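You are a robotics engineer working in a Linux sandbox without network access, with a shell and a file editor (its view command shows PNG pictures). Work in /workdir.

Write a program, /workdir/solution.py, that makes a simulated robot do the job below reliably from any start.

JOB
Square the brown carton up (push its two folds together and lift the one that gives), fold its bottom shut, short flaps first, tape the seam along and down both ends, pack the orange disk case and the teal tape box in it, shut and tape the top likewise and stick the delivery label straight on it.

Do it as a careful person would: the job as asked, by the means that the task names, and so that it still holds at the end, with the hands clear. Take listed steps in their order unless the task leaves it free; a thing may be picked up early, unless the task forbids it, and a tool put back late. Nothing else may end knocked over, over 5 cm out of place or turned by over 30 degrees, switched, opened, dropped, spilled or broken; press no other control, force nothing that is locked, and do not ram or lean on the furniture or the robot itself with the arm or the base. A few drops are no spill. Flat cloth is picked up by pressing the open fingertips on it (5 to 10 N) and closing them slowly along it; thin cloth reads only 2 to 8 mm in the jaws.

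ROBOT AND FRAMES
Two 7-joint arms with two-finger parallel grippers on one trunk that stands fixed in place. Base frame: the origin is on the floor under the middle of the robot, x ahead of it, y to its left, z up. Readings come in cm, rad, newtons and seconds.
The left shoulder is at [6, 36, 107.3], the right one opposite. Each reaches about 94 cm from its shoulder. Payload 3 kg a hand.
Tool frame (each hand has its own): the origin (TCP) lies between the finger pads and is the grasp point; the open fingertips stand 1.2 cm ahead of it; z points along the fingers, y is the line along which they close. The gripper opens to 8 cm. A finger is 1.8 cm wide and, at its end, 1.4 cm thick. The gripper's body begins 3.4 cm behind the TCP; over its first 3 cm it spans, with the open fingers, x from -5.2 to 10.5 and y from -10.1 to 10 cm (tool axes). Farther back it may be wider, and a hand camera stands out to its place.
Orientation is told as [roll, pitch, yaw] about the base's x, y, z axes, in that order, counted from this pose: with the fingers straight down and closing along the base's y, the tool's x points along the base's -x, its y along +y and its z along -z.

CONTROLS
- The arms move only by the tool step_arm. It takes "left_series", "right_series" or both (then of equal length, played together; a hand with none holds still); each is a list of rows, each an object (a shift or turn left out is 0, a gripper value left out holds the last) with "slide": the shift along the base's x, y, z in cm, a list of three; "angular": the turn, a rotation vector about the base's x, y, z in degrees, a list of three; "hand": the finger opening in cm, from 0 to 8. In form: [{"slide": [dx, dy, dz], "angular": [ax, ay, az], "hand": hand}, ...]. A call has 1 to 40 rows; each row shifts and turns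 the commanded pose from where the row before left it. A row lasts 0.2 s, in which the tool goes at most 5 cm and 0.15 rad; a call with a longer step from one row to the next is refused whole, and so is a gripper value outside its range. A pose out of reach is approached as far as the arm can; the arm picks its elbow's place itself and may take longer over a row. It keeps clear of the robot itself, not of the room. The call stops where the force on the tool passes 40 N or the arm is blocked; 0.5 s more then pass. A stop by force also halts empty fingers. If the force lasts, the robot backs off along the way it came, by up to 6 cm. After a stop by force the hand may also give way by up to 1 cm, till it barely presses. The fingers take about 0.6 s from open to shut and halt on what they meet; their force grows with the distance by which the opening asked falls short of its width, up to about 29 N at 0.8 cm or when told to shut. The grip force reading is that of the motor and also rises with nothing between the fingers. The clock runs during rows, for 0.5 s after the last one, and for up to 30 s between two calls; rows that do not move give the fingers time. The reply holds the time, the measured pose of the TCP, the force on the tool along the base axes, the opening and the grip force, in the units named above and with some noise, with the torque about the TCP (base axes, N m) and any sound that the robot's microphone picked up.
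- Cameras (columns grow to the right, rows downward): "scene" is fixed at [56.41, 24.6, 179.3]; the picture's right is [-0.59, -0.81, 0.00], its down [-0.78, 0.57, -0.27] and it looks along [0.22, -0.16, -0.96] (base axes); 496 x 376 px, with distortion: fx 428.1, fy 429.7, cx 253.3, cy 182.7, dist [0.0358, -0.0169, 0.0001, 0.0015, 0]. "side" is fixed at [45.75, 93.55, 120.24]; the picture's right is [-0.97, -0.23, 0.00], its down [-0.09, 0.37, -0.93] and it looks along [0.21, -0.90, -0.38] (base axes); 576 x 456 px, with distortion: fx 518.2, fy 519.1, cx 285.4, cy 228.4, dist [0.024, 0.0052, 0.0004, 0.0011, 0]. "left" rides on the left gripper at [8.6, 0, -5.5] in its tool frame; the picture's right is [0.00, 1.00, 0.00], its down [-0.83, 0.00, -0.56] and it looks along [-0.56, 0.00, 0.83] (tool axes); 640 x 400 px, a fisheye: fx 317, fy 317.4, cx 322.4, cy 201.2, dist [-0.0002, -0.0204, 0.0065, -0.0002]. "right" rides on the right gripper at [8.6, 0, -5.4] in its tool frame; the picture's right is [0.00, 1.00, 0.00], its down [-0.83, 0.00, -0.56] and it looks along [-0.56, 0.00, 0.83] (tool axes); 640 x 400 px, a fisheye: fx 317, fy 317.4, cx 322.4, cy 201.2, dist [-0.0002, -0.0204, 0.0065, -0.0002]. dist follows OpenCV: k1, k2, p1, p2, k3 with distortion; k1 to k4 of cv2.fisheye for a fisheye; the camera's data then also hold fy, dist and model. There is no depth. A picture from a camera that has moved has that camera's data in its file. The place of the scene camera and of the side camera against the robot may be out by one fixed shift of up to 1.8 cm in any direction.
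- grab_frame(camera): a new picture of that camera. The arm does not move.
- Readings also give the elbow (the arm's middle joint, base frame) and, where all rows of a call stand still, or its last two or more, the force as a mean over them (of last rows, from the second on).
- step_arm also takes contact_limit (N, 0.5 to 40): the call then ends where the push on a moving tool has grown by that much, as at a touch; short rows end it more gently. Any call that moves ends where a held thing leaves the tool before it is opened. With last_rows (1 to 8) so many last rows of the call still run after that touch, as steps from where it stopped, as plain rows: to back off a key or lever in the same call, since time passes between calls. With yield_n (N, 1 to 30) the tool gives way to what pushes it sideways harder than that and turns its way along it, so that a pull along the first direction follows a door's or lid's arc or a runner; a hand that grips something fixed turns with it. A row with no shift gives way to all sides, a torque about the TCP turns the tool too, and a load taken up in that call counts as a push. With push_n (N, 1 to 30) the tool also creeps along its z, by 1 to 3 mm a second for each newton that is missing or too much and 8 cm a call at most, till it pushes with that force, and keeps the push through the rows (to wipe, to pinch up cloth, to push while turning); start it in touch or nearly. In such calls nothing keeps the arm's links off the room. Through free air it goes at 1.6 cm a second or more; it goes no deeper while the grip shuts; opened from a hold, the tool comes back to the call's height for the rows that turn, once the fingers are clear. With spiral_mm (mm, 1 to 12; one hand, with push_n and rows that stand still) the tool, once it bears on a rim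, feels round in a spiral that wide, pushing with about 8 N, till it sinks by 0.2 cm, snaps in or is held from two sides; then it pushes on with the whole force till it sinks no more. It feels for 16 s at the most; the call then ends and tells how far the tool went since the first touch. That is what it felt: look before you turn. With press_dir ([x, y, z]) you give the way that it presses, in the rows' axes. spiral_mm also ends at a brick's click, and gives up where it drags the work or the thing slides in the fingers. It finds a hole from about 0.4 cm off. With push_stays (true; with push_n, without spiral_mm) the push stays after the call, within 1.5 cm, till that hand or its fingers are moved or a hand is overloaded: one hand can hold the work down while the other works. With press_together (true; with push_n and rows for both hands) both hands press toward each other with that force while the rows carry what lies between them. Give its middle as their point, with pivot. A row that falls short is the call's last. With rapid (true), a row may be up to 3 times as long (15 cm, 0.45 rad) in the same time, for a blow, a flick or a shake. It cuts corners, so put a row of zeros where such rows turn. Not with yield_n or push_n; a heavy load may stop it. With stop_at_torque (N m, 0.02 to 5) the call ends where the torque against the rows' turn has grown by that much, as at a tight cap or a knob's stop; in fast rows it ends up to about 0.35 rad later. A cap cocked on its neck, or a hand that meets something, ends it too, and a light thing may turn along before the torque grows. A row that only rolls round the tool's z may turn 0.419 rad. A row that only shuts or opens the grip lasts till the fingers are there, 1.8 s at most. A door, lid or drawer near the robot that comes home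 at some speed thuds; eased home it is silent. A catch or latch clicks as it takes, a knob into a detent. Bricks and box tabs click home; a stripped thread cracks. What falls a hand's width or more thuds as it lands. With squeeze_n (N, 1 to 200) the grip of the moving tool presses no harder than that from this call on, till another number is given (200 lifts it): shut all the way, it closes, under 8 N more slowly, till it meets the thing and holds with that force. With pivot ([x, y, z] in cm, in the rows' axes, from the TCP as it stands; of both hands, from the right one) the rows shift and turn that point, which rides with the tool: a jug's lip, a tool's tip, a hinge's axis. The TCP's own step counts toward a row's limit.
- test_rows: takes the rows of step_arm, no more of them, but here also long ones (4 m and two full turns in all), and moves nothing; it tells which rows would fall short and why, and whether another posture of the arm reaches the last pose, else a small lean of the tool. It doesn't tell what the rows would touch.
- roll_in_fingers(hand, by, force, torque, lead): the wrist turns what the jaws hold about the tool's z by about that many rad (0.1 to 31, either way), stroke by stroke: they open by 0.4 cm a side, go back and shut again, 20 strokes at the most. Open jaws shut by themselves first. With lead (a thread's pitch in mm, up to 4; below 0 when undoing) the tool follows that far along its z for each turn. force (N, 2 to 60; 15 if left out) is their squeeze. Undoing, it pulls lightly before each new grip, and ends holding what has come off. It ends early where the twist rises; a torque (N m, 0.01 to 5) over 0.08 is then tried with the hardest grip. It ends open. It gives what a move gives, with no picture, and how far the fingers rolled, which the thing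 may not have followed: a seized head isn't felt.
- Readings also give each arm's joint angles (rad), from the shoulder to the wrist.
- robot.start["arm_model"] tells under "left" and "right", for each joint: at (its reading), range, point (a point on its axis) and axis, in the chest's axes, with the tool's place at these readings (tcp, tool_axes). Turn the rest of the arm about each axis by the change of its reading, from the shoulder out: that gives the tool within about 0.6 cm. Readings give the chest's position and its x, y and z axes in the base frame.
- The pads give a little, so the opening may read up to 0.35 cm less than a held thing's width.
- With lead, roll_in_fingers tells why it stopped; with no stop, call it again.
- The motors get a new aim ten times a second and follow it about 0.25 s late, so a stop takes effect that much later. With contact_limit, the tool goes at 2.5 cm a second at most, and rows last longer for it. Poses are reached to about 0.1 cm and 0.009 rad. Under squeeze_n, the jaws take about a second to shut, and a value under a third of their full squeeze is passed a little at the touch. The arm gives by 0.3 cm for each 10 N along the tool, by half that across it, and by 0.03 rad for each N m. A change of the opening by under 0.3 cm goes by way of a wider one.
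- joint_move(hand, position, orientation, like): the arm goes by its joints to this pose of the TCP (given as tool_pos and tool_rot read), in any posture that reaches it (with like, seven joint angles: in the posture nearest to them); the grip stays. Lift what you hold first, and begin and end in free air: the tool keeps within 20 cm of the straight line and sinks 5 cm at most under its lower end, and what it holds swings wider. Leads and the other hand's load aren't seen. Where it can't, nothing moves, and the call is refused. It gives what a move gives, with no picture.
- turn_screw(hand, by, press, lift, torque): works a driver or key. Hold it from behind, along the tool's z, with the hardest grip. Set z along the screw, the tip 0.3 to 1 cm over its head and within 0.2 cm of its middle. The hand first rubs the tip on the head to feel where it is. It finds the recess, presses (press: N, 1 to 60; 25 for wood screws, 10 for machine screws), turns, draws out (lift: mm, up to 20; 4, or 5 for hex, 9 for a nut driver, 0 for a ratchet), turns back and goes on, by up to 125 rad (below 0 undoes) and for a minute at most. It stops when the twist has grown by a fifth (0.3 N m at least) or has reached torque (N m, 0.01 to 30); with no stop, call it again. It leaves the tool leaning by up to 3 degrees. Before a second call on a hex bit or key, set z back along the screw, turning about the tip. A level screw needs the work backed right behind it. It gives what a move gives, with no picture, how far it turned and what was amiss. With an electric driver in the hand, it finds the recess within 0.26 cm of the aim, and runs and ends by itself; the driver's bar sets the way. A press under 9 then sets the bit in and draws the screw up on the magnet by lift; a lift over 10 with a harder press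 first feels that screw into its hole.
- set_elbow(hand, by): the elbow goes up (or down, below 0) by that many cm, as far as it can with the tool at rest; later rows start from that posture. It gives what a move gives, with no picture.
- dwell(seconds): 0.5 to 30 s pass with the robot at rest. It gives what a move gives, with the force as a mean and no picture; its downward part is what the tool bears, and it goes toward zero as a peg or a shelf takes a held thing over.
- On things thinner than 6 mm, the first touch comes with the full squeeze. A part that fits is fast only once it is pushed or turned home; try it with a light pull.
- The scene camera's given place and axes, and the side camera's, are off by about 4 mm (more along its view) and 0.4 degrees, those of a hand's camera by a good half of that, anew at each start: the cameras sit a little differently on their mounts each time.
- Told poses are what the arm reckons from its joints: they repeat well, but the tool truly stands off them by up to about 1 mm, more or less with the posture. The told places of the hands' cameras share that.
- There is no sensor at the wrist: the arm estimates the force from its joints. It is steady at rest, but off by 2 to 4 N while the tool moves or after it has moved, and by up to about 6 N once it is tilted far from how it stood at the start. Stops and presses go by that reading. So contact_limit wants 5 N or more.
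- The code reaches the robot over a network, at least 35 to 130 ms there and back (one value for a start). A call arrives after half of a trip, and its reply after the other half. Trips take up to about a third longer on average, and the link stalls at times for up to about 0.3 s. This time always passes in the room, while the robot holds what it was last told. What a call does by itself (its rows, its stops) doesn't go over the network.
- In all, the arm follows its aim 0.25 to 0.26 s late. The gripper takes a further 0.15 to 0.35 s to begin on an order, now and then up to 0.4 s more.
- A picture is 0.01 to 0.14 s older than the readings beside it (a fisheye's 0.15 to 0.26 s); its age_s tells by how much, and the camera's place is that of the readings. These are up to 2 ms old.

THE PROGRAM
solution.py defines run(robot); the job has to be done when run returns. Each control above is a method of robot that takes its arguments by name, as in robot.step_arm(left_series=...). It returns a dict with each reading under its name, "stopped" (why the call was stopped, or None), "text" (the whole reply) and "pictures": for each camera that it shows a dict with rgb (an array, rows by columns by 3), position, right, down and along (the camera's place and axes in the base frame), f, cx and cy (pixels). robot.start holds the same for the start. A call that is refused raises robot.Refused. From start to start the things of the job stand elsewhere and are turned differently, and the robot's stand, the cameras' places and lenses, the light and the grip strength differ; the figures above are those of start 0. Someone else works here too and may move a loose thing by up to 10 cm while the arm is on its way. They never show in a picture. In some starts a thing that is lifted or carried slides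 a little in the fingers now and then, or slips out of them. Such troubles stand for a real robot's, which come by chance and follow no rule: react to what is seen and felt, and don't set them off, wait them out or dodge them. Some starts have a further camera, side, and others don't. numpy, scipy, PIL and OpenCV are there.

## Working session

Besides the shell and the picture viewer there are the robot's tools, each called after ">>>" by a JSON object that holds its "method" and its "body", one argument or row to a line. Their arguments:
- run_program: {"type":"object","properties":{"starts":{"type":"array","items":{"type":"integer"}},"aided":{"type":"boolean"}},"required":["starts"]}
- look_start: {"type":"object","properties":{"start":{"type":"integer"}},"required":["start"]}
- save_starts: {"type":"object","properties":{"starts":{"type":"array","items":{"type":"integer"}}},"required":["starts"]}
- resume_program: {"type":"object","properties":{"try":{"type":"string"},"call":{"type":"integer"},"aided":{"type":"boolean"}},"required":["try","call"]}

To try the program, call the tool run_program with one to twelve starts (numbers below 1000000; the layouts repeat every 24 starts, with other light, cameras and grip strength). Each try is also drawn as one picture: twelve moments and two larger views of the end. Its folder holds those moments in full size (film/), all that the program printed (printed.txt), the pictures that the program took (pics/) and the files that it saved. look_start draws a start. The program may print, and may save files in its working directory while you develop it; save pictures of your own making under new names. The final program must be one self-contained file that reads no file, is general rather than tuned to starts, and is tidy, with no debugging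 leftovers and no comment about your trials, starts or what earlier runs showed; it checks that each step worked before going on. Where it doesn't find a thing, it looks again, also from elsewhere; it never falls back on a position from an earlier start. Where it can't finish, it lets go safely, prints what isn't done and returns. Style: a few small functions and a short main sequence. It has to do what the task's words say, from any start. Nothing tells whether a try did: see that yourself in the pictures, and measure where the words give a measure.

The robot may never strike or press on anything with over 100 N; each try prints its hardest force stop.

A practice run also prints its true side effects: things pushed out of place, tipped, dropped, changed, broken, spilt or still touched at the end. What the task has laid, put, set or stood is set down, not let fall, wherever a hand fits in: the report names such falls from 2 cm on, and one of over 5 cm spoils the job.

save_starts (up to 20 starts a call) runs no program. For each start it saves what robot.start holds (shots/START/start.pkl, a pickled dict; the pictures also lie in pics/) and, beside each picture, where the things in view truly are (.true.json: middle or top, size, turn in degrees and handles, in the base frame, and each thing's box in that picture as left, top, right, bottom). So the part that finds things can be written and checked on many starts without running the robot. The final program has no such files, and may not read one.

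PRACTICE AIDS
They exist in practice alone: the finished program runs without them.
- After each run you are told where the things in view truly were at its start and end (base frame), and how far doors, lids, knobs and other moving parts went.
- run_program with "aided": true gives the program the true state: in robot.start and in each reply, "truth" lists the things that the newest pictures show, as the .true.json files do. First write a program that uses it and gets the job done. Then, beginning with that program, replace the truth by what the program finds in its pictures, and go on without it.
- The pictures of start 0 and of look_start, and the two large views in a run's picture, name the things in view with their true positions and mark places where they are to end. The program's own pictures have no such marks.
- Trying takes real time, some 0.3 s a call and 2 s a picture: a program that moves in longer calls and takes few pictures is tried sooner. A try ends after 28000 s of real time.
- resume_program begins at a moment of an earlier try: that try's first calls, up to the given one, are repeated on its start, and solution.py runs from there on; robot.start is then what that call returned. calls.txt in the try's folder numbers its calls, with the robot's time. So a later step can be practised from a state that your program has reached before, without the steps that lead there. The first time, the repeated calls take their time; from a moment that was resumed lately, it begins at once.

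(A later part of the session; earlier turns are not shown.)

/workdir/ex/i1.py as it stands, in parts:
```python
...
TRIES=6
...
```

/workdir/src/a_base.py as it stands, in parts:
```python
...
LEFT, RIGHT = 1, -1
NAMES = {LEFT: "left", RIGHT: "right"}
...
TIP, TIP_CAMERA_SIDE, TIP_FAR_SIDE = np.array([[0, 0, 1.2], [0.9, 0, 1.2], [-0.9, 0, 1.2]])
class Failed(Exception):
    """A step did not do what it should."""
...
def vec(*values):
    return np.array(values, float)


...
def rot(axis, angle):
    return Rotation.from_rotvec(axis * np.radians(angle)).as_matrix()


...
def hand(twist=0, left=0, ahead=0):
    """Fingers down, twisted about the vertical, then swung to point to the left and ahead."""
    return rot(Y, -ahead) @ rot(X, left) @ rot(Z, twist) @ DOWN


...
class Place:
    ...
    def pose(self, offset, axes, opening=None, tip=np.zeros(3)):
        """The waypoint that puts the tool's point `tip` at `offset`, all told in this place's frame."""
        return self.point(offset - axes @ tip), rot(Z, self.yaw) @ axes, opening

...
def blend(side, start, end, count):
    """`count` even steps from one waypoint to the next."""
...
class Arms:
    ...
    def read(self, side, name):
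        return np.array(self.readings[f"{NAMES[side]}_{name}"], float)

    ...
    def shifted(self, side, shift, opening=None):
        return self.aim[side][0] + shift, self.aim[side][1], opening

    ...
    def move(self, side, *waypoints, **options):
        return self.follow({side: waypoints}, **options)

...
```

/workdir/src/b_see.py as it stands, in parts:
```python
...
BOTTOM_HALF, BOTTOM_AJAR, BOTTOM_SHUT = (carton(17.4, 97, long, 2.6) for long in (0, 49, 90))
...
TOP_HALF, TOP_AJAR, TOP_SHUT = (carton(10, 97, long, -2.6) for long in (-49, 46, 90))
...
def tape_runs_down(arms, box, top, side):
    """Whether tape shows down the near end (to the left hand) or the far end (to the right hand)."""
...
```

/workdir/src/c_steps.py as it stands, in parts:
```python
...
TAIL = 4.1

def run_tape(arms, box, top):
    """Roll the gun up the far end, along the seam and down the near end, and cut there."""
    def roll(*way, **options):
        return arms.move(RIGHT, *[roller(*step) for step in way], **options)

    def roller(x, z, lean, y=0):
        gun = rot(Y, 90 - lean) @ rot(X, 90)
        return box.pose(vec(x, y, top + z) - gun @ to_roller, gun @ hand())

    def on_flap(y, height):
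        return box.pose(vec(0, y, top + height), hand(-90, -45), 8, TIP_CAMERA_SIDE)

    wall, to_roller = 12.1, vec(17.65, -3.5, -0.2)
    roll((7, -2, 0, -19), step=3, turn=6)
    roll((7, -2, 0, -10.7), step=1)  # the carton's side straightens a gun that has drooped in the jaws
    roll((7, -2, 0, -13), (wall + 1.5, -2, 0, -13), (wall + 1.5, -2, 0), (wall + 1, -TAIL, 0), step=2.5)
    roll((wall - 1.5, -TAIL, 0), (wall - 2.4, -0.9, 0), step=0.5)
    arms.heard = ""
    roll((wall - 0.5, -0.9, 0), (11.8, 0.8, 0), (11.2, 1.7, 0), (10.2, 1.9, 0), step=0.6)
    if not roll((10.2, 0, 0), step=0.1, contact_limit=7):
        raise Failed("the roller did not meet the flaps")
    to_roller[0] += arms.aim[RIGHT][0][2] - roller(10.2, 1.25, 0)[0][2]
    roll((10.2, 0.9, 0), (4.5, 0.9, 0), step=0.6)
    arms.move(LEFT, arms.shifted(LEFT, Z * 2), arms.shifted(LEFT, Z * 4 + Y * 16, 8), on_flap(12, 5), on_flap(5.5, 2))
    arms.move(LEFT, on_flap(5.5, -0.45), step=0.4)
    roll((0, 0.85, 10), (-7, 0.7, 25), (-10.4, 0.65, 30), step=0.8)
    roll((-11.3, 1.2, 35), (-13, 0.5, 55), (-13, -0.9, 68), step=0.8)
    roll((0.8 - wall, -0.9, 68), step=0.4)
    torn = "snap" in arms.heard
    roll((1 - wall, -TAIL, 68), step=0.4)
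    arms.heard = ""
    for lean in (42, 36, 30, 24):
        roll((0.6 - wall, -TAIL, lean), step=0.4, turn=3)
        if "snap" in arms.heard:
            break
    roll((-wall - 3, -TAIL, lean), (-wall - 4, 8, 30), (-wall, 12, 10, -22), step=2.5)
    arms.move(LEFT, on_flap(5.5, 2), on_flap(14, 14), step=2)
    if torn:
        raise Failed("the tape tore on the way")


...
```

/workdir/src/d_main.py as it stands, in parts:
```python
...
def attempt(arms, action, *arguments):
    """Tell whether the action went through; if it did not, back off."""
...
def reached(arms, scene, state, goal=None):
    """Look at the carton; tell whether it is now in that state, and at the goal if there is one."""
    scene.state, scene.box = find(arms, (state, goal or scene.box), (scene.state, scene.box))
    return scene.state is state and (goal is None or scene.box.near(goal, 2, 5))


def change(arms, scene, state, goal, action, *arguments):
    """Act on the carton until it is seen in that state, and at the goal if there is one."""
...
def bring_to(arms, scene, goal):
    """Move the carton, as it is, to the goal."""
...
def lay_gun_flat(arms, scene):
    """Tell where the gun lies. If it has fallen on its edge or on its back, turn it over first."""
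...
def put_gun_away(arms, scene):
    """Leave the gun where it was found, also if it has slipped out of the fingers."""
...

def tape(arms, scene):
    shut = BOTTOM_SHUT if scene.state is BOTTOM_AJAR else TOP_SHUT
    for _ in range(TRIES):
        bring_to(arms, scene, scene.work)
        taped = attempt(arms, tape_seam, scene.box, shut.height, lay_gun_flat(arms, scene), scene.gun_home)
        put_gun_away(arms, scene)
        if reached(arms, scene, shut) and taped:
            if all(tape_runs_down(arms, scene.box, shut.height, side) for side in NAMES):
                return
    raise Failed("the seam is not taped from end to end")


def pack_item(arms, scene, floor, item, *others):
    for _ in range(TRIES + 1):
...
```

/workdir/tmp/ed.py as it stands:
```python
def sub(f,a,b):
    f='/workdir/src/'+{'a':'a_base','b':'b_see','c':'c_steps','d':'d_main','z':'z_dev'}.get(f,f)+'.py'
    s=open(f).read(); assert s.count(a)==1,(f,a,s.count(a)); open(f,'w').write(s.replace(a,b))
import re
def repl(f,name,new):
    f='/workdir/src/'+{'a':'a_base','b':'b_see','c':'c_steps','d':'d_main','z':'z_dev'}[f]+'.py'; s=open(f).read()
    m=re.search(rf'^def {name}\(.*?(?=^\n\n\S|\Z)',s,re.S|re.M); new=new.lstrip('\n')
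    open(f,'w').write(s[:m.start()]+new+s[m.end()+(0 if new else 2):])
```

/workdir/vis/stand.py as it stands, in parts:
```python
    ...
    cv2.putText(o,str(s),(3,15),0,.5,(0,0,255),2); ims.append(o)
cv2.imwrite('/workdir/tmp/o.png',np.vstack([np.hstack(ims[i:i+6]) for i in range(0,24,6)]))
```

>>> {"method": "resume_program", "body": {
  "try": "068_start65",
  "call": 149
}}

```text
start 65: the program ran to its end; ended at 303 s after 7 calls; force stops 0; side effects: delivery back bottom is still touched; delivery front bottom is still touched; delivery gun is still touched; picture: runs/070_start65/film.png
truly, at the start (base frame, cm): brown carton middle [68.8, -5.9, 75.2], turned -74.0 degrees; orange disk case middle [60.8, 19.7, 76.7], turned 65.0 degrees; brown carton inside top [64.8, -7.1, 82.8], turned -74.0 degrees; teal tape box middle [72.9, 20.8, 76.2], turned -98.0 degrees; delivery label middle [87.1, 14.7, 82.5], turned -123.0 degrees; brown carton left bottom flap middle [60.0, -5.3, 75.8], turned to 0.0 degrees (shut 90.0, open 0.0); brown carton front bottom flap middle [60.5, -8.3, 75.2], turned to 0.0 degrees (shut 90.0, open 0.0); brown carton back bottom flap middle [64.7, -22.7, 76.1], turned to 0.0 degrees (shut 90.0, open 0.0); brown carton left wall middle [68.0, -3.0, 75.8], turned to 2.0 degrees (shut 90.0, open 0.0); brown carton right bottom flap middle [66.0, -25.5, 75.4], turned to -0.0 degrees (shut 90.0, open 0.0); brown carton back wall middle [73.0, -20.3, 76.1], turned to 178.0 degrees (shut 90.0, open 0.0); brown carton right wall middle [73.9, -23.2, 75.4], turned to 2.0 degrees (shut 90.0, open 0.0); brown carton left top flap middle [75.9, -0.7, 75.8], turned to 0.0 degrees (shut 90.0, open 0.0); brown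 carton front top flap middle [77.1, -3.5, 75.2], turned to 0.0 degrees (shut 90.0, open 0.0); brown carton back top flap middle [81.3, -17.8, 76.1], turned to 0.0 degrees (shut 90.0, open 0.0); red tape gun middle [76.6, -39.8, 77.9], turned 8.0 degrees
truly, at the end (base frame, cm): brown carton middle [64.7, -14.8, 87.4], turned 0.0 degrees; orange disk case middle [59.8, 41.9, 76.7], turned 90.0 degrees; brown carton inside top [64.7, -7.1, 91.6], turned 0.0 degrees; teal tape box middle [59.8, 31.3, 76.2], turned -91.0 degrees; delivery label middle [87.1, 14.7, 82.5], turned -123.0 degrees; brown carton left bottom flap middle [58.1, -7.3, 91.3], turned to 97.3 degrees (shut 90.0, open 0.0); red tape gun middle [82.1, -7.3, 105.1], turned -8.0 degrees; brown carton left wall middle [54.4, -7.1, 87.4], turned to 87.4 degrees (shut 90.0, open 0.0); brown carton front bottom flap middle [64.7, -11.0, 92.2], turned to 90.5 degrees (shut 90.0, open 0.0); brown carton back bottom flap middle [65.4, -3.3, 92.2], turned to 90.5 degrees (shut 90.0, open 0.0); brown carton back wall middle [65.4, 0.6, 87.4], turned to 92.6 degrees (shut 90.0, open 0.0); brown carton left top flap middle [54.4, -7.1, 79.1], turned to -0.0 degrees (shut 90.0, open 0.0); brown carton right bottom flap middle [71.9, -7.0, 91.4], turned to 96.7 degrees (shut 90.0, open 0.0); brown carton front top flap middle [64.7, -14.8, 78.8], turned to 0.8 degrees (shut 90.0, open 0.0); brown carton right wall middle [75.7, -7.1, 87.4], turned to 87.4 degrees (shut 90.0, open 0.0); label feeder middle [89.2, 13.3, 78.7], turned -123.0 degrees
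truly, parts that move: brown carton left bottom flap turns from 90 (shut) to 0 (open) degrees: 0 at the start, 0 to 97.4 on the way, 97.3 at the end; brown carton front bottom flap turns from 90 (shut) to 0 (open) degrees: 0 at the start, 0 to 90.5 on the way, 90.5 at the end; brown carton back bottom flap turns from 90 (shut) to 0 (open) degrees: 0 at the start, 0 to 90.5 on the way, 90.5 at the end; brown carton left wall turns from 90 (shut) to 0 (open) degrees: 2 at the start, 2 to 87.4 on the way, 87.4 at the end; brown carton right bottom flap turns from 90 (shut) to 0 (open) degrees: -0 at the start, -0 to 96.7 on the way, 96.7 at the end; brown carton back wall turns from 90 (shut) to 0 (open) degrees: 178 at the start, 92.6 to 178 on the way, 92.6 at the end; brown carton right wall turns from 90 (shut) to 0 (open) degrees: 2 at the start, 2 to 87.4 on the way, 87.4 at the end; brown carton left top flap turns from 90 (shut) to 0 (open) degrees: 0 at the start, 0 to 0 on the way, -0 at the end
0 0.3 6 0.5
   pressed R 4.90 0.50 -7.90 T 0.10 -0.58 -0.02 o 2.36 L -1.40 0.00 9.80 ['rip']
   rolled R 5.40 1.60 -6.90 T -0.05 -0.47 -0.07 o 2.36 L -1.20 -0.10 10.40 ['rip']
```

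```bash
cd /workdir && cat > tmp/e1.py <<'EOF'
import sys; sys.path+=['/workdir/tmp']
from ed import *
repl('c','run_tape','''
def run_tape(arms, box, top):
    """Roll the gun up the far end, along the seam and down the near end, and cut there."""
    def roll(*way, **options):
        return arms.move(RIGHT, *[roller(*step) for step in way], **options)

    def roller(x, z, lean, y=0, pry=0):
        gun = rot(Y, 90 - lean) @ rot(X, 90)
        return box.pose(vec(x, y, top + z) - gun @ to_roller, rot(Y, pry) @ gun @ hand())

    def on_flap(y, height):
        return box.pose(vec(0, y, top + height), hand(-90, -45), 8, TIP_CAMERA_SIDE)

    wall, to_roller = 12.1, vec(17.65, -3.5, -0.2)
    # The gun gives way in the jaws: the weaker they are, the more the hand must turn to press the roller on a wall.
    pry, steep = (np.interp(arms.read(RIGHT, "grip_force"), [20, 35], span) for span in ([15, 7], [80, 68]))
    roll((7, -2, 0, -19), step=3, turn=6)
    roll((7, -2, 0, -10.7), step=1)  # the carton's side straightens a gun that has drooped in the jaws
    roll((7, -2, 0, -13), (wall + 1.5, -2, 0, -13), (wall + 1.5, -2, 0), (wall + 1, -TAIL, 0), step=2.5)
    arms.heard = ""
    roll((wall - 0.5, -TAIL, 0), (wall - 0.5, -TAIL, 0, 0, pry), (wall - 1, -0.9, 0, 0, pry), step=0.5, turn=3)
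    roll((wall - 0.5, -0.9, 0), (11.8, 0.8, 0), (11.2, 1.7, 0), (10.2, 1.9, 0), step=0.6)
    if "rip" not in arms.heard:
        raise Failed("the tape did not catch")
    if not roll((10.2, 0, 0), step=0.1, contact_limit=7):
        raise Failed("the roller did not meet the flaps")
    to_roller[0] += arms.aim[RIGHT][0][2] - roller(10.2, 1.25, 0)[0][2]
    roll((10.2, 0.9, 0), (4.5, 0.9, 0), step=0.6)
    arms.move(LEFT, arms.shifted(LEFT, Z * 2), arms.shifted(LEFT, Z * 4 + Y * 16, 8), on_flap(12, 5), on_flap(5.5, 2))
    arms.move(LEFT, on_flap(5.5, -0.45), step=0.4)
    roll((0, 0.85, 10), (-7, 0.7, 25), (-10.4, 0.65, 30), step=0.8)
    roll((-11.3, 1.2, 35), (-13, 0.5, 55), (-13, -0.9, steep), step=0.8)
    roll((0.8 - wall, -0.9, steep), step=0.4)
    torn = "snap" in arms.heard
    roll((1 - wall, -TAIL, steep), step=0.4)
    arms.heard = ""
    for lean in (42, 36, 30, 24):
        roll((0.6 - wall, -TAIL, lean), step=0.4, turn=3)
        if "snap" in arms.heard:
            break
    roll((-wall - 3, -TAIL, lean), (-wall - 4, 8, 30), (-wall, 12, 10, -22), step=2.5)
    arms.move(LEFT, on_flap(5.5, 2), on_flap(14, 14), step=2)
    if torn:
        raise Failed("the tape tore on the way")
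''')
repl('d','tape','''
def tape(arms, scene):
    ajar, shut = scene.state, BOTTOM_SHUT if scene.state is BOTTOM_AJAR else TOP_SHUT
    for _ in range(TRIES + 1):
        bring_to(arms, scene, scene.work)
        taped = attempt(arms, tape_seam, scene.box, shut.height, lay_gun_flat(arms, scene), scene.gun_home)
        put_gun_away(arms, scene)
        if not reached(arms, scene, shut):
            change(arms, scene, ajar, None, fold_long_flaps, shut.height - 0.2, shut is TOP_SHUT)
        elif taped and all(tape_runs_down(arms, scene.box, shut.height, side) for side in NAMES):
            return
    raise Failed("the seam is not taped from end to end")
''')
EOF
python3 tmp/e1.py; cat > vis/path.py <<'EOF'
exec(open('/workdir/src/a_base.py').read())
def roller(top,x,z,lean,y=0):
    gun = rot(Y, 90 - lean) @ rot(X, 90); return vec(x,y,top+z)-gun@vec(17.65,-3.5,-.2),gun@hand(),None
G=vec(*[(x,y,z) for x,y in ((-10.6,0),(20,-3.5),(21,-1),(8.3,7.6),(13.3,2.6),(17,-5)) for z in (-2.9,2.55)])-vec(1,0,.2)
for top in (10,17.4):
  for name,end in (('old',roller(top,13.6,2,0,-15)),('new',roller(top,7,-2,0,-19))):
    for droop in (0,18):
        P=np.array([p+G@rot(Y,droop).T@(A@hand().T).T for p,A,_ in blend(RIGHT,(vec(3,-35,15),hand(),None),end,40)])
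        low=P[P[...,2]<top+1]
        print(top,name,droop,'min z %.1f'%P[...,2].min(),'max x %.1f'%P[...,0].max(),'max y low %.1f'%low[:,1].max())
EOF
python3 vis/path.py
```

```text
10 old 0 min z 7.3 max x 24.7 max y low -12.1
10 old 18 min z 5.7 max x 24.7 max y low -7.3
10 new 0 min z 4.2 max x 23.4 max y low -16.1
10 new 18 min z 3.3 max x 23.1 max y low -10.1
17.4 old 0 min z 12.2 max x 24.7 max y low -12.1
17.4 old 18 min z 6.4 max x 24.7 max y low -7.3
17.4 new 0 min z 9.7 max x 23.4 max y low -16.1
17.4 new 18 min z 6.3 max x 23.1 max y low -10.1
```

```bash
cd /workdir && ls && cat build.sh && wc -l src/*.py && cat src/a_base.py
```

```text
build.sh
dev
ex
pics
runs
shots
solution.py
src
start0
tmp
vis
cat src/a_base.py src/b_see.py src/c_steps.py src/d_main.py src/z_dev.py $1 > solution.py
  178 src/a_base.py
  312 src/b_see.py
  317 src/c_steps.py
  216 src/d_main.py
  102 src/z_dev.py
 1125 total
"""Make up, tape, pack and label a carton with two arms.

Lengths are in cm and angles in degrees. A side is +1 (left) or -1 (right).
"""
from contextlib import suppress
from dataclasses import dataclass

import cv2
import numpy as np
from scipy.ndimage import maximum_filter
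from scipy.spatial.transform import Rotation

LEFT, RIGHT = 1, -1
NAMES = {LEFT: "left", RIGHT: "right"}
X, Y, Z = np.eye(3)
TABLE = 75.0
DOWN = np.diag([-1.0, 1.0, -1.0])

# Points of the shut fingertips in the tool frame: the middle and the two edges.
TIP, TIP_CAMERA_SIDE, TIP_FAR_SIDE = np.array([[0, 0, 1.2], [0.9, 0, 1.2], [-0.9, 0, 1.2]])


class Failed(Exception):
    """A step did not do what it should."""


# ---------------------------------------------------------------- geometry

def vec(*values):
    return np.array(values, float)


def sin(angle):
    return np.sin(np.radians(angle))


def cos(angle):
    return np.cos(np.radians(angle))


def rot(axis, angle):
    return Rotation.from_rotvec(axis * np.radians(angle)).as_matrix()


def wrap(angle, period):
    return (angle + period / 2) % period - period / 2


def hand(twist=0, left=0, ahead=0):
    """Fingers down, twisted about the vertical, then swung to point to the left and ahead."""
    return rot(Y, -ahead) @ rot(X, left) @ rot(Z, twist) @ DOWN


@dataclass
class Place:
    """A spot on the table with a turn about the vertical."""
    x: float
    y: float
    yaw: float = 0.0

    def point(self, offset):
        return vec(self.x, self.y, TABLE) + rot(Z, self.yaw) @ offset

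    def pose(self, offset, axes, opening=None, tip=np.zeros(3)):
        """The waypoint that puts the tool's point `tip` at `offset`, all told in this place's frame."""
        return self.point(offset - axes @ tip), rot(Z, self.yaw) @ axes, opening

    def near(self, other, shift, turn):
        return np.hypot(self.x - other.x, self.y - other.y) < shift and abs(self.yaw - other.yaw) < turn

    def toward(self, other, share):
        return Place(*((1 - share) * a + share * b for a, b in zip(vars(self).values(), vars(other).values())))


def swing_twist(side, axes):
    """An orientation as three angles (rad) that can be blended without winding the wrist past its stop."""
    normal = np.cross(-Z, axes[:, 2])
    swing = normal * np.arctan2(np.linalg.norm(normal), -axes[2, 2]) / max(np.linalg.norm(normal), 1e-12)
    rest = Rotation.from_rotvec(-swing).as_matrix() @ axes @ DOWN
    middle = np.radians(-40 * side)
    return vec(*swing[:2], wrap(np.arctan2(rest[1, 0], rest[0, 0]) - middle, 2 * np.pi) + middle)


def blend(side, start, end, count):
    """`count` even steps from one waypoint to the next."""
    a, b = swing_twist(side, start[1]), swing_twist(side, end[1])
    for share in np.arange(1, count + 1) / count:
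        angles = a + (b - a) * share
        turn = Rotation.from_rotvec(angles * [1, 1, 0]) * Rotation.from_rotvec(angles * Z)
        yield start[0] + (end[0] - start[0]) * share, turn.as_matrix() @ DOWN, end[2]


def row(start, end):
    turn = Rotation.from_matrix(end[1] @ start[1].T).as_rotvec(degrees=True)
    grip = {} if end[2] is None else {"hand": float(end[2])}
    return {"slide": (end[0] - start[0]).tolist(), "angular": turn.tolist(), **grip}


# ---------------------------------------------------------------- motion

class Arms:
    """Moves the hands through waypoints: (position, axes, opening or None)."""

    def __init__(self, robot):
        self.robot, self.readings, self.heard = robot, robot.start, ""
        self.aim = {side: self.measured(side) for side in NAMES}
        self.homes = {}  # for each hand that holds something, the pose in which it can let go

    def read(self, side, name):
        return np.array(self.readings[f"{NAMES[side]}_{name}"], float)

    def measured(self, side):
        axes = Rotation.from_euler("xyz", self.read(side, "tool_rot")).as_matrix() @ DOWN
        return self.read(side, "tool_pos"), axes, None

    def call(self, name, **arguments):
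        reply = getattr(self.robot, name)(**arguments)
        self.readings = {**self.readings, **reply}
        self.heard += f" {reply.get('heard') or ''}"
        return reply

    def shifted(self, side, shift, opening=None):
        return self.aim[side][0] + shift, self.aim[side][1], opening

    def follow(self, ways, step=4.0, turn=7.0, **options):
        """Play {side: waypoints} in rows of at most `step` and `turn`; tell whether a touch ended it."""
        paths = {side: [self.aim[side]] for side in ways}
        for ends in zip(*ways.values()):
            count = 1
            for side, end in zip(ways, ends):
                probe = [paths[side][-1], *blend(side, paths[side][-1], end, 6)]
                for piece in map(row, probe, probe[1:]):
                    size = max(np.linalg.norm(piece["slide"]) / step, np.linalg.norm(piece["angular"]) / turn)
                    count = max(count, int(np.ceil(6 * size - 1e-3)))
            for side, end in zip(ways, ends):
                paths[side] += blend(side, paths[side][-1], end, count)
        for first in range(0, len(paths[side]) - 1, 40):
            parts = {side: path[first:first + 41] for side, path in paths.items()}
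            series = {f"{NAMES[side]}_series": list(map(row, part, part[1:])) for side, part in parts.items()}
            stopped = self.call("step_arm", **series, **options)["stopped"]
            astray = any(np.linalg.norm(self.measured(side)[0] - part[-1][0]) > 2 for side, part in parts.items())
            self.aim.update({side: part[-1] for side, part in parts.items()})
            if stopped or astray:
                self.aim = {side: self.measured(side) for side in NAMES}
            if stopped and "contact_limit" in options:
                return True
            if stopped or astray:
                raise Failed(stopped or "a hand fell short of its pose")
        return False

    def move(self, side, *waypoints, **options):
        return self.follow({side: waypoints}, **options)

    def both(self, pose, *steps, **options):
        """Move both hands through pose(side, *step)."""
        return self.follow({side: [pose(side, *step) for step in steps] for side in NAMES}, **options)

    def settle(self, *sides):
        """Let hands that touch nothing come to rest, and reckon on from where they are."""
        self.call("dwell", seconds=0.5)
        self.aim.update({side: self.measured(side) for side in sides})

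    def grip(self, side, force):
        """Shut the fingers, and tell the width of what they hold."""
        self.move(side, self.shifted(side, 0, 0), squeeze_n=force)
        return self.read(side, "opening")

    def release(self, side, opening):
        self.homes.pop(side, None)
        self.move(side, self.shifted(side, 0, opening))

    def holds(self, side):
        return side in self.homes and self.read(side, "opening") > 0.15


def make_room(arms, side, place):
    """Take one hand aside so that the other can work at the place."""
    arms.move(side, Place(52, side * max(30, side * place.y + 32)).pose(Z * 34, hand()))
```

```bash
cd /workdir && cat src/c_steps.py
```

```text
# ---------------------------------------------------------------- moving things about

def take(arms, side, thing, place, home, offset, axes, width, force):
    """Grip a thing at `offset` in its frame, and note where it belongs."""
    def pose(height, opening=None):
        return place.pose(offset + Z * height, axes, opening)

    arms.move(side, pose(16, 8), pose(5))
    last_look(arms, side, thing, place)
    arms.move(side, pose(0), step=0.5, contact_limit=10)
    if abs(arms.grip(side, force) - width) > 0.5:
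        arms.release(side, 8)
        raise Failed(f"the fingers missed the {thing.name}")
    arms.homes[side] = home.pose(offset, axes)


def put_back(arms, side):
    """Take what a hand holds home, lower it till it touches and let go."""
    point, axes, _ = arms.homes[side]
    arms.move(side, (vec(min(point[0], 68), point[1], TABLE + 28), axes, None), (point + 12 * Z, axes, None),
              step=3, turn=6)
    arms.move(side, (point + 2.5 * Z, axes, None), step=2)
    arms.move(side, (point - 0.2 * Z, axes, None), step=0.4, contact_limit=8)
    arms.release(side, min(arms.read(side, "opening") + 3.5, 8))
    arms.move(side, arms.shifted(side, Z * 3), arms.shifted(side, Z * 14), step=2)


def back_off(arms):
    """After a mishap: lift both hands, and put back what they hold."""
    for side in (RIGHT, LEFT):
        with suppress(Failed):
            arms.move(side, arms.shifted(side, Z * np.clip(TABLE + 32 - arms.aim[side][0][2], 3, 14)), step=1.5)
    for side in filter(arms.holds, NAMES):
        with suppress(Failed):
            put_back(arms, side)
    arms.homes.clear()


def slide(arms, thing, start, goal, heading=0):
    """Press the fingertips on a thing and take it to the goal; there, small circles let it turn easily."""
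    def pose(place, height):
        return place.pose(facing @ vec(-1, aside, height), facing @ hand(0, 0, 15), opening, TIP_CAMERA_SIDE)

    def circling(share):
        angle = 360 * circles * share
        return Place(goal.x + 1.5 * sin(angle), goal.y + 1.5 * (cos(angle) - 1), start.toward(goal, share).yaw)

    if thing is FLAT:
        side, opening, aside, facing, per_circle = RIGHT, 8, -3, np.eye(3), 10
    else:
        side, opening, aside, facing, per_circle = LEFT, 2.5, 0, rot(Z, heading - start.yaw), 20
    circles = round(abs(goal.yaw - start.yaw) / per_circle + 0.3)
    make_room(arms, -side, goal)
    arms.move(side, pose(start, 17), pose(start, 2 * thing.height + 1))
    if not arms.move(side, pose(start, thing.height - 0.6), step=0.3, contact_limit=6):
        raise Failed("the fingertips met nothing")
    low = arms.aim[side][0][2] - pose(start, 0)[0][2] - 0.4
    way = [start, start, *map(circling, np.linspace(0, 1, 10 * circles + 2)), goal, goal]
    arms.move(side, *[pose(place, low) for place in way], step=1.2)
    arms.move(side, pose(goal, 20))


def carry(arms, box, goal, half, rolls, heights):
    """Hug the carton between both hands, roll it away from the robot and set it down at the goal."""
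    def pose(side, place, roll, height, gap, opening=None):
        dip = 15 - 35 * roll / 180
        axes = rot(Y, roll) @ hand(-90 * side, (dip - 90) * side)
        return place.pose(vec(0, side * (half + gap + 0.9 * abs(sin(dip))), height), axes, opening, TIP)

    (first, last), (take, put) = rolls, heights
    top = 18 if last != first else take + 1
    opening = 7 if first % 180 == 0 else 5
    arms.both(pose, (box, first, 30, 10, opening), (box, first, take + 7, 3), (box, first, take, 1.5))
    arms.both(pose, (box, first, take, -0.25), step=0.5)
    way = [(box.toward(goal, share), first + (last - first) * share, top, -0.25) for share in np.linspace(0, 1, 31)]
    arms.both(pose, *way, (goal, last, put + 1, -0.25), step=2)
    arms.both(pose, (goal, last, put - 0.05, -0.25), (goal, last, put, 1), step=0.4)
    arms.both(pose, (goal, last, put + 7, 4), (goal, last, 30, 10))


def turn_box(arms, box, goal):
    """Pinch the top of a long flap and turn the standing carton."""
    def pose(place, height, opening=None):
        return place.pose(vec(0, -7.675, 22.8 + height), hand(180), opening)

    make_room(arms, LEFT, box)
    arms.move(RIGHT, pose(box, 10, 5), pose(box, 0))
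    if arms.grip(RIGHT, 200) < 0.15:
        raise Failed("the fingers missed the flap")
    arms.homes[RIGHT] = pose(box, 0)
    arms.move(RIGHT, pose(box, 2.5), step=0.6)
    arms.move(RIGHT, *[pose(box.toward(goal, share), 2.5) for share in np.linspace(0, 1, 16)])
    arms.move(RIGHT, pose(goal, 0), step=0.6)
    arms.release(RIGHT, 4)
    arms.move(RIGHT, pose(goal, 10))


# ---------------------------------------------------------------- folding

def square_up(arms, flat):
    """Push the two folds together, lift the right one and hold it far past square, as it springs back."""
    def pose(side, angle, gap, rise=0, opening=None):
        if side == LEFT:
            y = 18 + gap + np.interp(angle, [71, 110, 130], [0, 4.6, 17])
            z, tilt = np.interp(angle, [16, 50, 110, 130], [0.42, 0.75, 0.75, 16]), np.interp(angle, [16, 50], [11, 20])
        else:
            y, z, tilt = -3 - 15 * cos(angle) - gap, 0.42 + 15 * sin(angle), np.interp(angle, [45, 100], [15, 0])
        return flat.pose(vec(0, y, z + rise), hand(-90 * side, -tilt * side), opening, TIP_FAR_SIDE)

    arms.both(pose, (2, 2, 20, 5), (2, 2, 1))
    arms.both(pose, (2, 1.5), (2, -0.65), step=0.4)
    arms.both(pose, (4, -0.65), (6, -0.65), (10, -0.65), (16, -0.6), step=0.4)
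    arms.both(pose, *[(angle, -0.15) for angle in range(20, 136, 5)], step=2)
    arms.call("dwell", seconds=13)
    arms.move(RIGHT, *[pose(RIGHT, angle, 0, max(0, 10.5 - angle / 10)) for angle in range(130, 89, -5)], step=1.5)
    arms.move(RIGHT, arms.shifted(RIGHT, Z * 12))


def at_short_flap(box, hinge, side, inward, height, opening=8, aside=0):
    """The left hand serves the near or left flap, the right hand the other, each with its inner finger."""
    axes = hand(-90 * side, -25 * side, 0 if side == LEFT else 15)
    if box.yaw < -45:
        axes, aside = hand(90, 12), 0
    finger = TIP + Y * (opening / 2 + 0.7) * np.sign(axes[0, 1] * side)
    return box.pose(vec(side * (inward - 10.675), side * aside, hinge + height), axes, opening, finger)


def fold_short_flaps(arms, box, hinge, spread):
    """Fold both short flaps in, far past shut, so that they stay down."""
    def pose(side, *step):
        return at_short_flap(box, hinge, side, *step)

    outside, height = (-6.3, 4) if spread else (-3.5, 6)
    arms.both(pose, (outside, 15, 0, 14), (outside, 12, 0), (outside, height, 0))
    arms.both(pose, (-2.3, 5.6), (-0.9, 6), (0.6, 5.8), (2, 5), (2.4, 3.3), (2.4, 0.5), (2.2, -3), (1.6, -3.6),
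              step=0.7)
    arms.call("dwell", seconds=5)
    arms.both(pose, (2.2, -3), (2.4, 3), (2.4, 13), (2.4, 15, 8, 10), step=2)


def fold_long_flaps(arms, box, hinge, spread):
    """Fold both long flaps down onto the short ones, and hold them a while so that they spring back less."""
    def pose(side, angle, gap=0):
        tilt = np.interp(angle, [-45, 20], [60, 40])
        off = 0.175 + 0.9 * abs(cos(tilt + angle)) + gap
        y, z = 7.675 - 5.2 * sin(angle) + off * cos(angle), hinge + 5.2 * cos(angle) + off * sin(angle)
        return box.pose(vec(0, side * y, z), hand(-90 * side, -tilt * side), None, TIP)

    def beside(side, height):
        return box.pose(vec(0, side * 17, hinge + height), hand(-90 * side, -55 * side), 7, TIP)

    arms.both(beside, (14,), (4,))
    arms.both(pose, *[(angle,) for angle in range(-50 if spread else -20, 91, 10)], step=1.2)
    arms.call("dwell", seconds=6)
    arms.both(pose, (70, 1), (45, 2), step=2)
    arms.both(beside, (13,))


def hold_shut(arms, box, hinge):
    """Shut the sprung long flaps with the left hand's two fingers, following their arcs, and hold them."""
    def pose(height, opening):
        return box.pose(vec(-8.3, 0, hinge + height), hand(0, 0, 15), opening, TIP_CAMERA_SIDE)

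    arms.move(LEFT, pose(14, 8), pose(5.5, 8))
    for angle in (45, 55, 67, 80):
        opening = 2 * (7.675 - 5.8 * sin(angle)) + 0.3 * cos(angle)
        arms.move(LEFT, pose(5.8 * cos(angle) + 0.2, opening), step=0.3)
    arms.move(LEFT, pose(-0.5, None), step=0.3)


def spread_flaps(arms, box):
    """Bend the top flaps outward so that a hand fits in."""
    def long(side, angle, rise=0, inward=0, opening=None):
        offset = vec(0, side * (7.5 + 5.3 * sin(angle) - inward), 9.9 + 5.3 * cos(angle) + rise)
        return box.pose(offset, hand(-90 * side, -20 * side), opening, TIP_CAMERA_SIDE)

    def short(side, *step):
        return at_short_flap(box, 9.5, side, *step)

    arms.both(long, (0, 9, 0, 7), (0, 4, 1.7), (0, 0, 1.7))
    arms.both(long, *[(angle,) for angle in range(0, 101, 10)], step=1.5)
    arms.both(long, (70, 2, 1), (45, 6, 1), (45, 12))
    arms.both(short, (2.2, 16, 8, 10), (2.2, 11), (2.2, 5.3))
    arms.both(short, (0, 5.3, 3.6), *[(0.9 - 5.3 * sin(a), 5.3 * cos(a), 3.6) for a in range(12, 53, 10)], step=1)
    arms.both(short, (-0.5, 6, 3.6), (0, 11, 3.6), (0, 15, 3.6, 18))


# ---------------------------------------------------------------- taping

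TAIL = 4.1


def run_tape(arms, box, top):
    """Roll the gun up the far end, along the seam and down the near end, and cut there."""
    def roll(*way, **options):
        return arms.move(RIGHT, *[roller(*step) for step in way], **options)

    def roller(x, z, lean, y=0, pry=0):
        gun = rot(Y, 90 - lean) @ rot(X, 90)
        return box.pose(vec(x, y, top + z) - gun @ to_roller, rot(Y, pry) @ gun @ hand())

    def on_flap(y, height):
        return box.pose(vec(0, y, top + height), hand(-90, -45), 8, TIP_CAMERA_SIDE)

    wall, to_roller = 12.1, vec(17.65, -3.5, -0.2)
    # The gun gives way in the jaws: the weaker they are, the more the hand must turn to press the roller on a wall.
    pry, steep = (np.interp(arms.read(RIGHT, "grip_force"), [20, 35], span) for span in ([15, 7], [80, 68]))
    roll((7, -2, 0, -19), step=3, turn=6)
    roll((7, -2, 0, -10.7), step=1)  # the carton's side straightens a gun that has drooped in the jaws
    roll((7, -2, 0, -13), (wall + 1.5, -2, 0, -13), (wall + 1.5, -2, 0), (wall + 1, -TAIL, 0), step=2.5)
    arms.heard = ""
    roll((wall - 0.5, -TAIL, 0), (wall - 0.5, -TAIL, 0, 0, pry), (wall - 1, -0.9, 0, 0, pry), step=0.5, turn=3)
    roll((wall - 0.5, -0.9, 0), (11.8, 0.8, 0), (11.2, 1.7, 0), (10.2, 1.9, 0), step=0.6)
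    if "rip" not in arms.heard:
        raise Failed("the tape did not catch")
    if not roll((10.2, 0, 0), step=0.1, contact_limit=7):
        raise Failed("the roller did not meet the flaps")
    to_roller[0] += arms.aim[RIGHT][0][2] - roller(10.2, 1.25, 0)[0][2]
    roll((10.2, 0.9, 0), (4.5, 0.9, 0), step=0.6)
    arms.move(LEFT, arms.shifted(LEFT, Z * 2), arms.shifted(LEFT, Z * 4 + Y * 16, 8), on_flap(12, 5), on_flap(5.5, 2))
    arms.move(LEFT, on_flap(5.5, -0.45), step=0.4)
    roll((0, 0.85, 10), (-7, 0.7, 25), (-10.4, 0.65, 30), step=0.8)
    roll((-11.3, 1.2, 35), (-13, 0.5, 55), (-13, -0.9, steep), step=0.8)
    roll((0.8 - wall, -0.9, steep), step=0.4)
    torn = "snap" in arms.heard
    roll((1 - wall, -TAIL, steep), step=0.4)
    arms.heard = ""
    for lean in (42, 36, 30, 24):
        roll((0.6 - wall, -TAIL, lean), step=0.4, turn=3)
        if "snap" in arms.heard:
            break
    roll((-wall - 3, -TAIL, lean), (-wall - 4, 8, 30), (-wall, 12, 10, -22), step=2.5)
    arms.move(LEFT, on_flap(5.5, 2), on_flap(14, 14), step=2)
    if torn:
        raise Failed("the tape tore on the way")


def take_gun(arms, gun, home):
    take(arms, RIGHT, GUN, gun, home, vec(1, 0, 3.1), hand(), 2.2, 200)
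    arms.move(RIGHT, arms.shifted(RIGHT, Z * 10), step=3)


def tape_seam(arms, box, top, gun, home):
    take_gun(arms, gun, home)
    arms.move(RIGHT, Place(box.x + 3, box.y - 35).pose(Z * 15, hand()), step=3)
    hold_shut(arms, box, top - 0.2)
    run_tape(arms, box, top)


def roll_gun(arms, lying, gun, spot):
    """Take a fallen gun to the spot and roll it there about its handle, so far that it drops onto its next side."""
    def pose(roll, height, back=0):
        return spot.pose(vec(-2.7, 0, height), hand(0, roll), None, Z * back)

    roll, width = {GUN_ROLL_UP: (-50, 3.4), GUN_ON_BACK: (75, 2.2), GUN_ROLL_DOWN: (50, 3.4)}[lying]
    low = 0.7 + 10.2 * sin(abs(roll)) - 3.4 * cos(roll)
    take(arms, RIGHT, lying, gun, spot, vec(-2.7, 0, lying.height - 0.2), hand(), width, 200)
    arms.move(RIGHT, arms.shifted(RIGHT, Z * 10), pose(0, 13), pose(roll, 13), step=3)
    arms.move(RIGHT, pose(roll, low), step=0.5, contact_limit=8)
    arms.release(RIGHT, 6)
    arms.move(RIGHT, pose(roll, low + 0.5, 10), step=1)
    arms.move(RIGHT, pose(roll / 2, 24, 5))


# ---------------------------------------------------------------- packing and labelling

def put_in(arms, item, place, box, floor):
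    """Set an item down in the middle of the carton, on what is `floor` high there."""
    axes, grasp = hand(-90, 22), item.height - 0.6
    make_room(arms, RIGHT, Place(box.x, box.y - 3))
    take(arms, LEFT, item, place, place, Z * grasp, axes, 5.5, 25)
    arms.move(LEFT, place.pose(Z * 21, axes), box.pose(vec(0, 1, 21), axes), box.pose(vec(0, 1, 17), axes))
    arms.move(LEFT, box.pose(vec(0, 1, floor + grasp + 0.1), axes), step=0.5, contact_limit=7)
    arms.release(LEFT, 7)
    arms.move(LEFT, box.pose(vec(0, 1, 14), axes), step=1.5)
    arms.move(LEFT, box.pose(vec(0, 1, 21), axes), box.pose(vec(-4, 10, 25), axes))


def peel_label(arms, side, label):
    """Lift the end that stands out from the feeder on the lower finger, pinch it and peel the label off."""
    def pose(x, height, opening=None):
        return label.pose(vec(x - 5.7, 0, 7.5 + height), hand(-90 * side, 0, 45), opening, TIP)

    arms.move(side, pose(-5, 18, 8), pose(-2, 8))
    last_look(arms, side, LABEL, label)
    arms.move(side, pose(-2, 7, 2.8), pose(-2, 0), step=1.5)
    arms.move(side, pose(1.9, 0), step=0.5)
    arms.move(side, pose(2.1, 1.9), step=0.3)
    arms.grip(side, 200)
    arms.move(side, pose(2.4, 3.5), pose(4.5, 8), pose(2, 11), step=0.5)
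    arms.move(side, pose(-4, 16))


def stick_label(arms, side, box):
    """Lay the label along one long flap, slip the finger out from under it and press it down all over."""
    def lay(x, height, opening=0):
        finger = TIP - Y * side * opening / 2
        return box.pose(vec(x - 5.7, 3.6 * side, 10 + height), hand(-90 * side, 0, 40), opening, finger)

    def press(x, height, opening):
        return box.pose(vec(x, 3.6 * side, 10 + height), hand(), opening, TIP)

    arms.move(side, lay(5.5, 13), lay(5.5, 9))
    arms.move(side, lay(5.3, 8), lay(3, 5), lay(2.2, 2.8), step=0.5)
    arms.move(side, lay(2.2, 0.8), step=0.2, contact_limit=8)
    low = arms.aim[side][0][2] - lay(0, 0)[0][2]
    arms.move(side, *[lay(2.2, low, opening / 2) for opening in range(1, 7)], step=0.3)
    arms.move(side, lay(-1.5, low, 3), step=0.3)
    arms.move(side, lay(-3, 9, 3), press(0, 8, 4))
    for opening in (4, 1):
        for x in np.linspace(4.7, -4.7, 6):
            arms.move(side, press(x, 1, opening), press(x, 0.5, opening), step=2)
            arms.move(side, press(x, -0.35, opening), *[press(x, -0.35, opening)] * 2, press(x, 1, opening), step=0.3)
    arms.release(side, 8)
    arms.move(side, press(0, 15, 8))
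```

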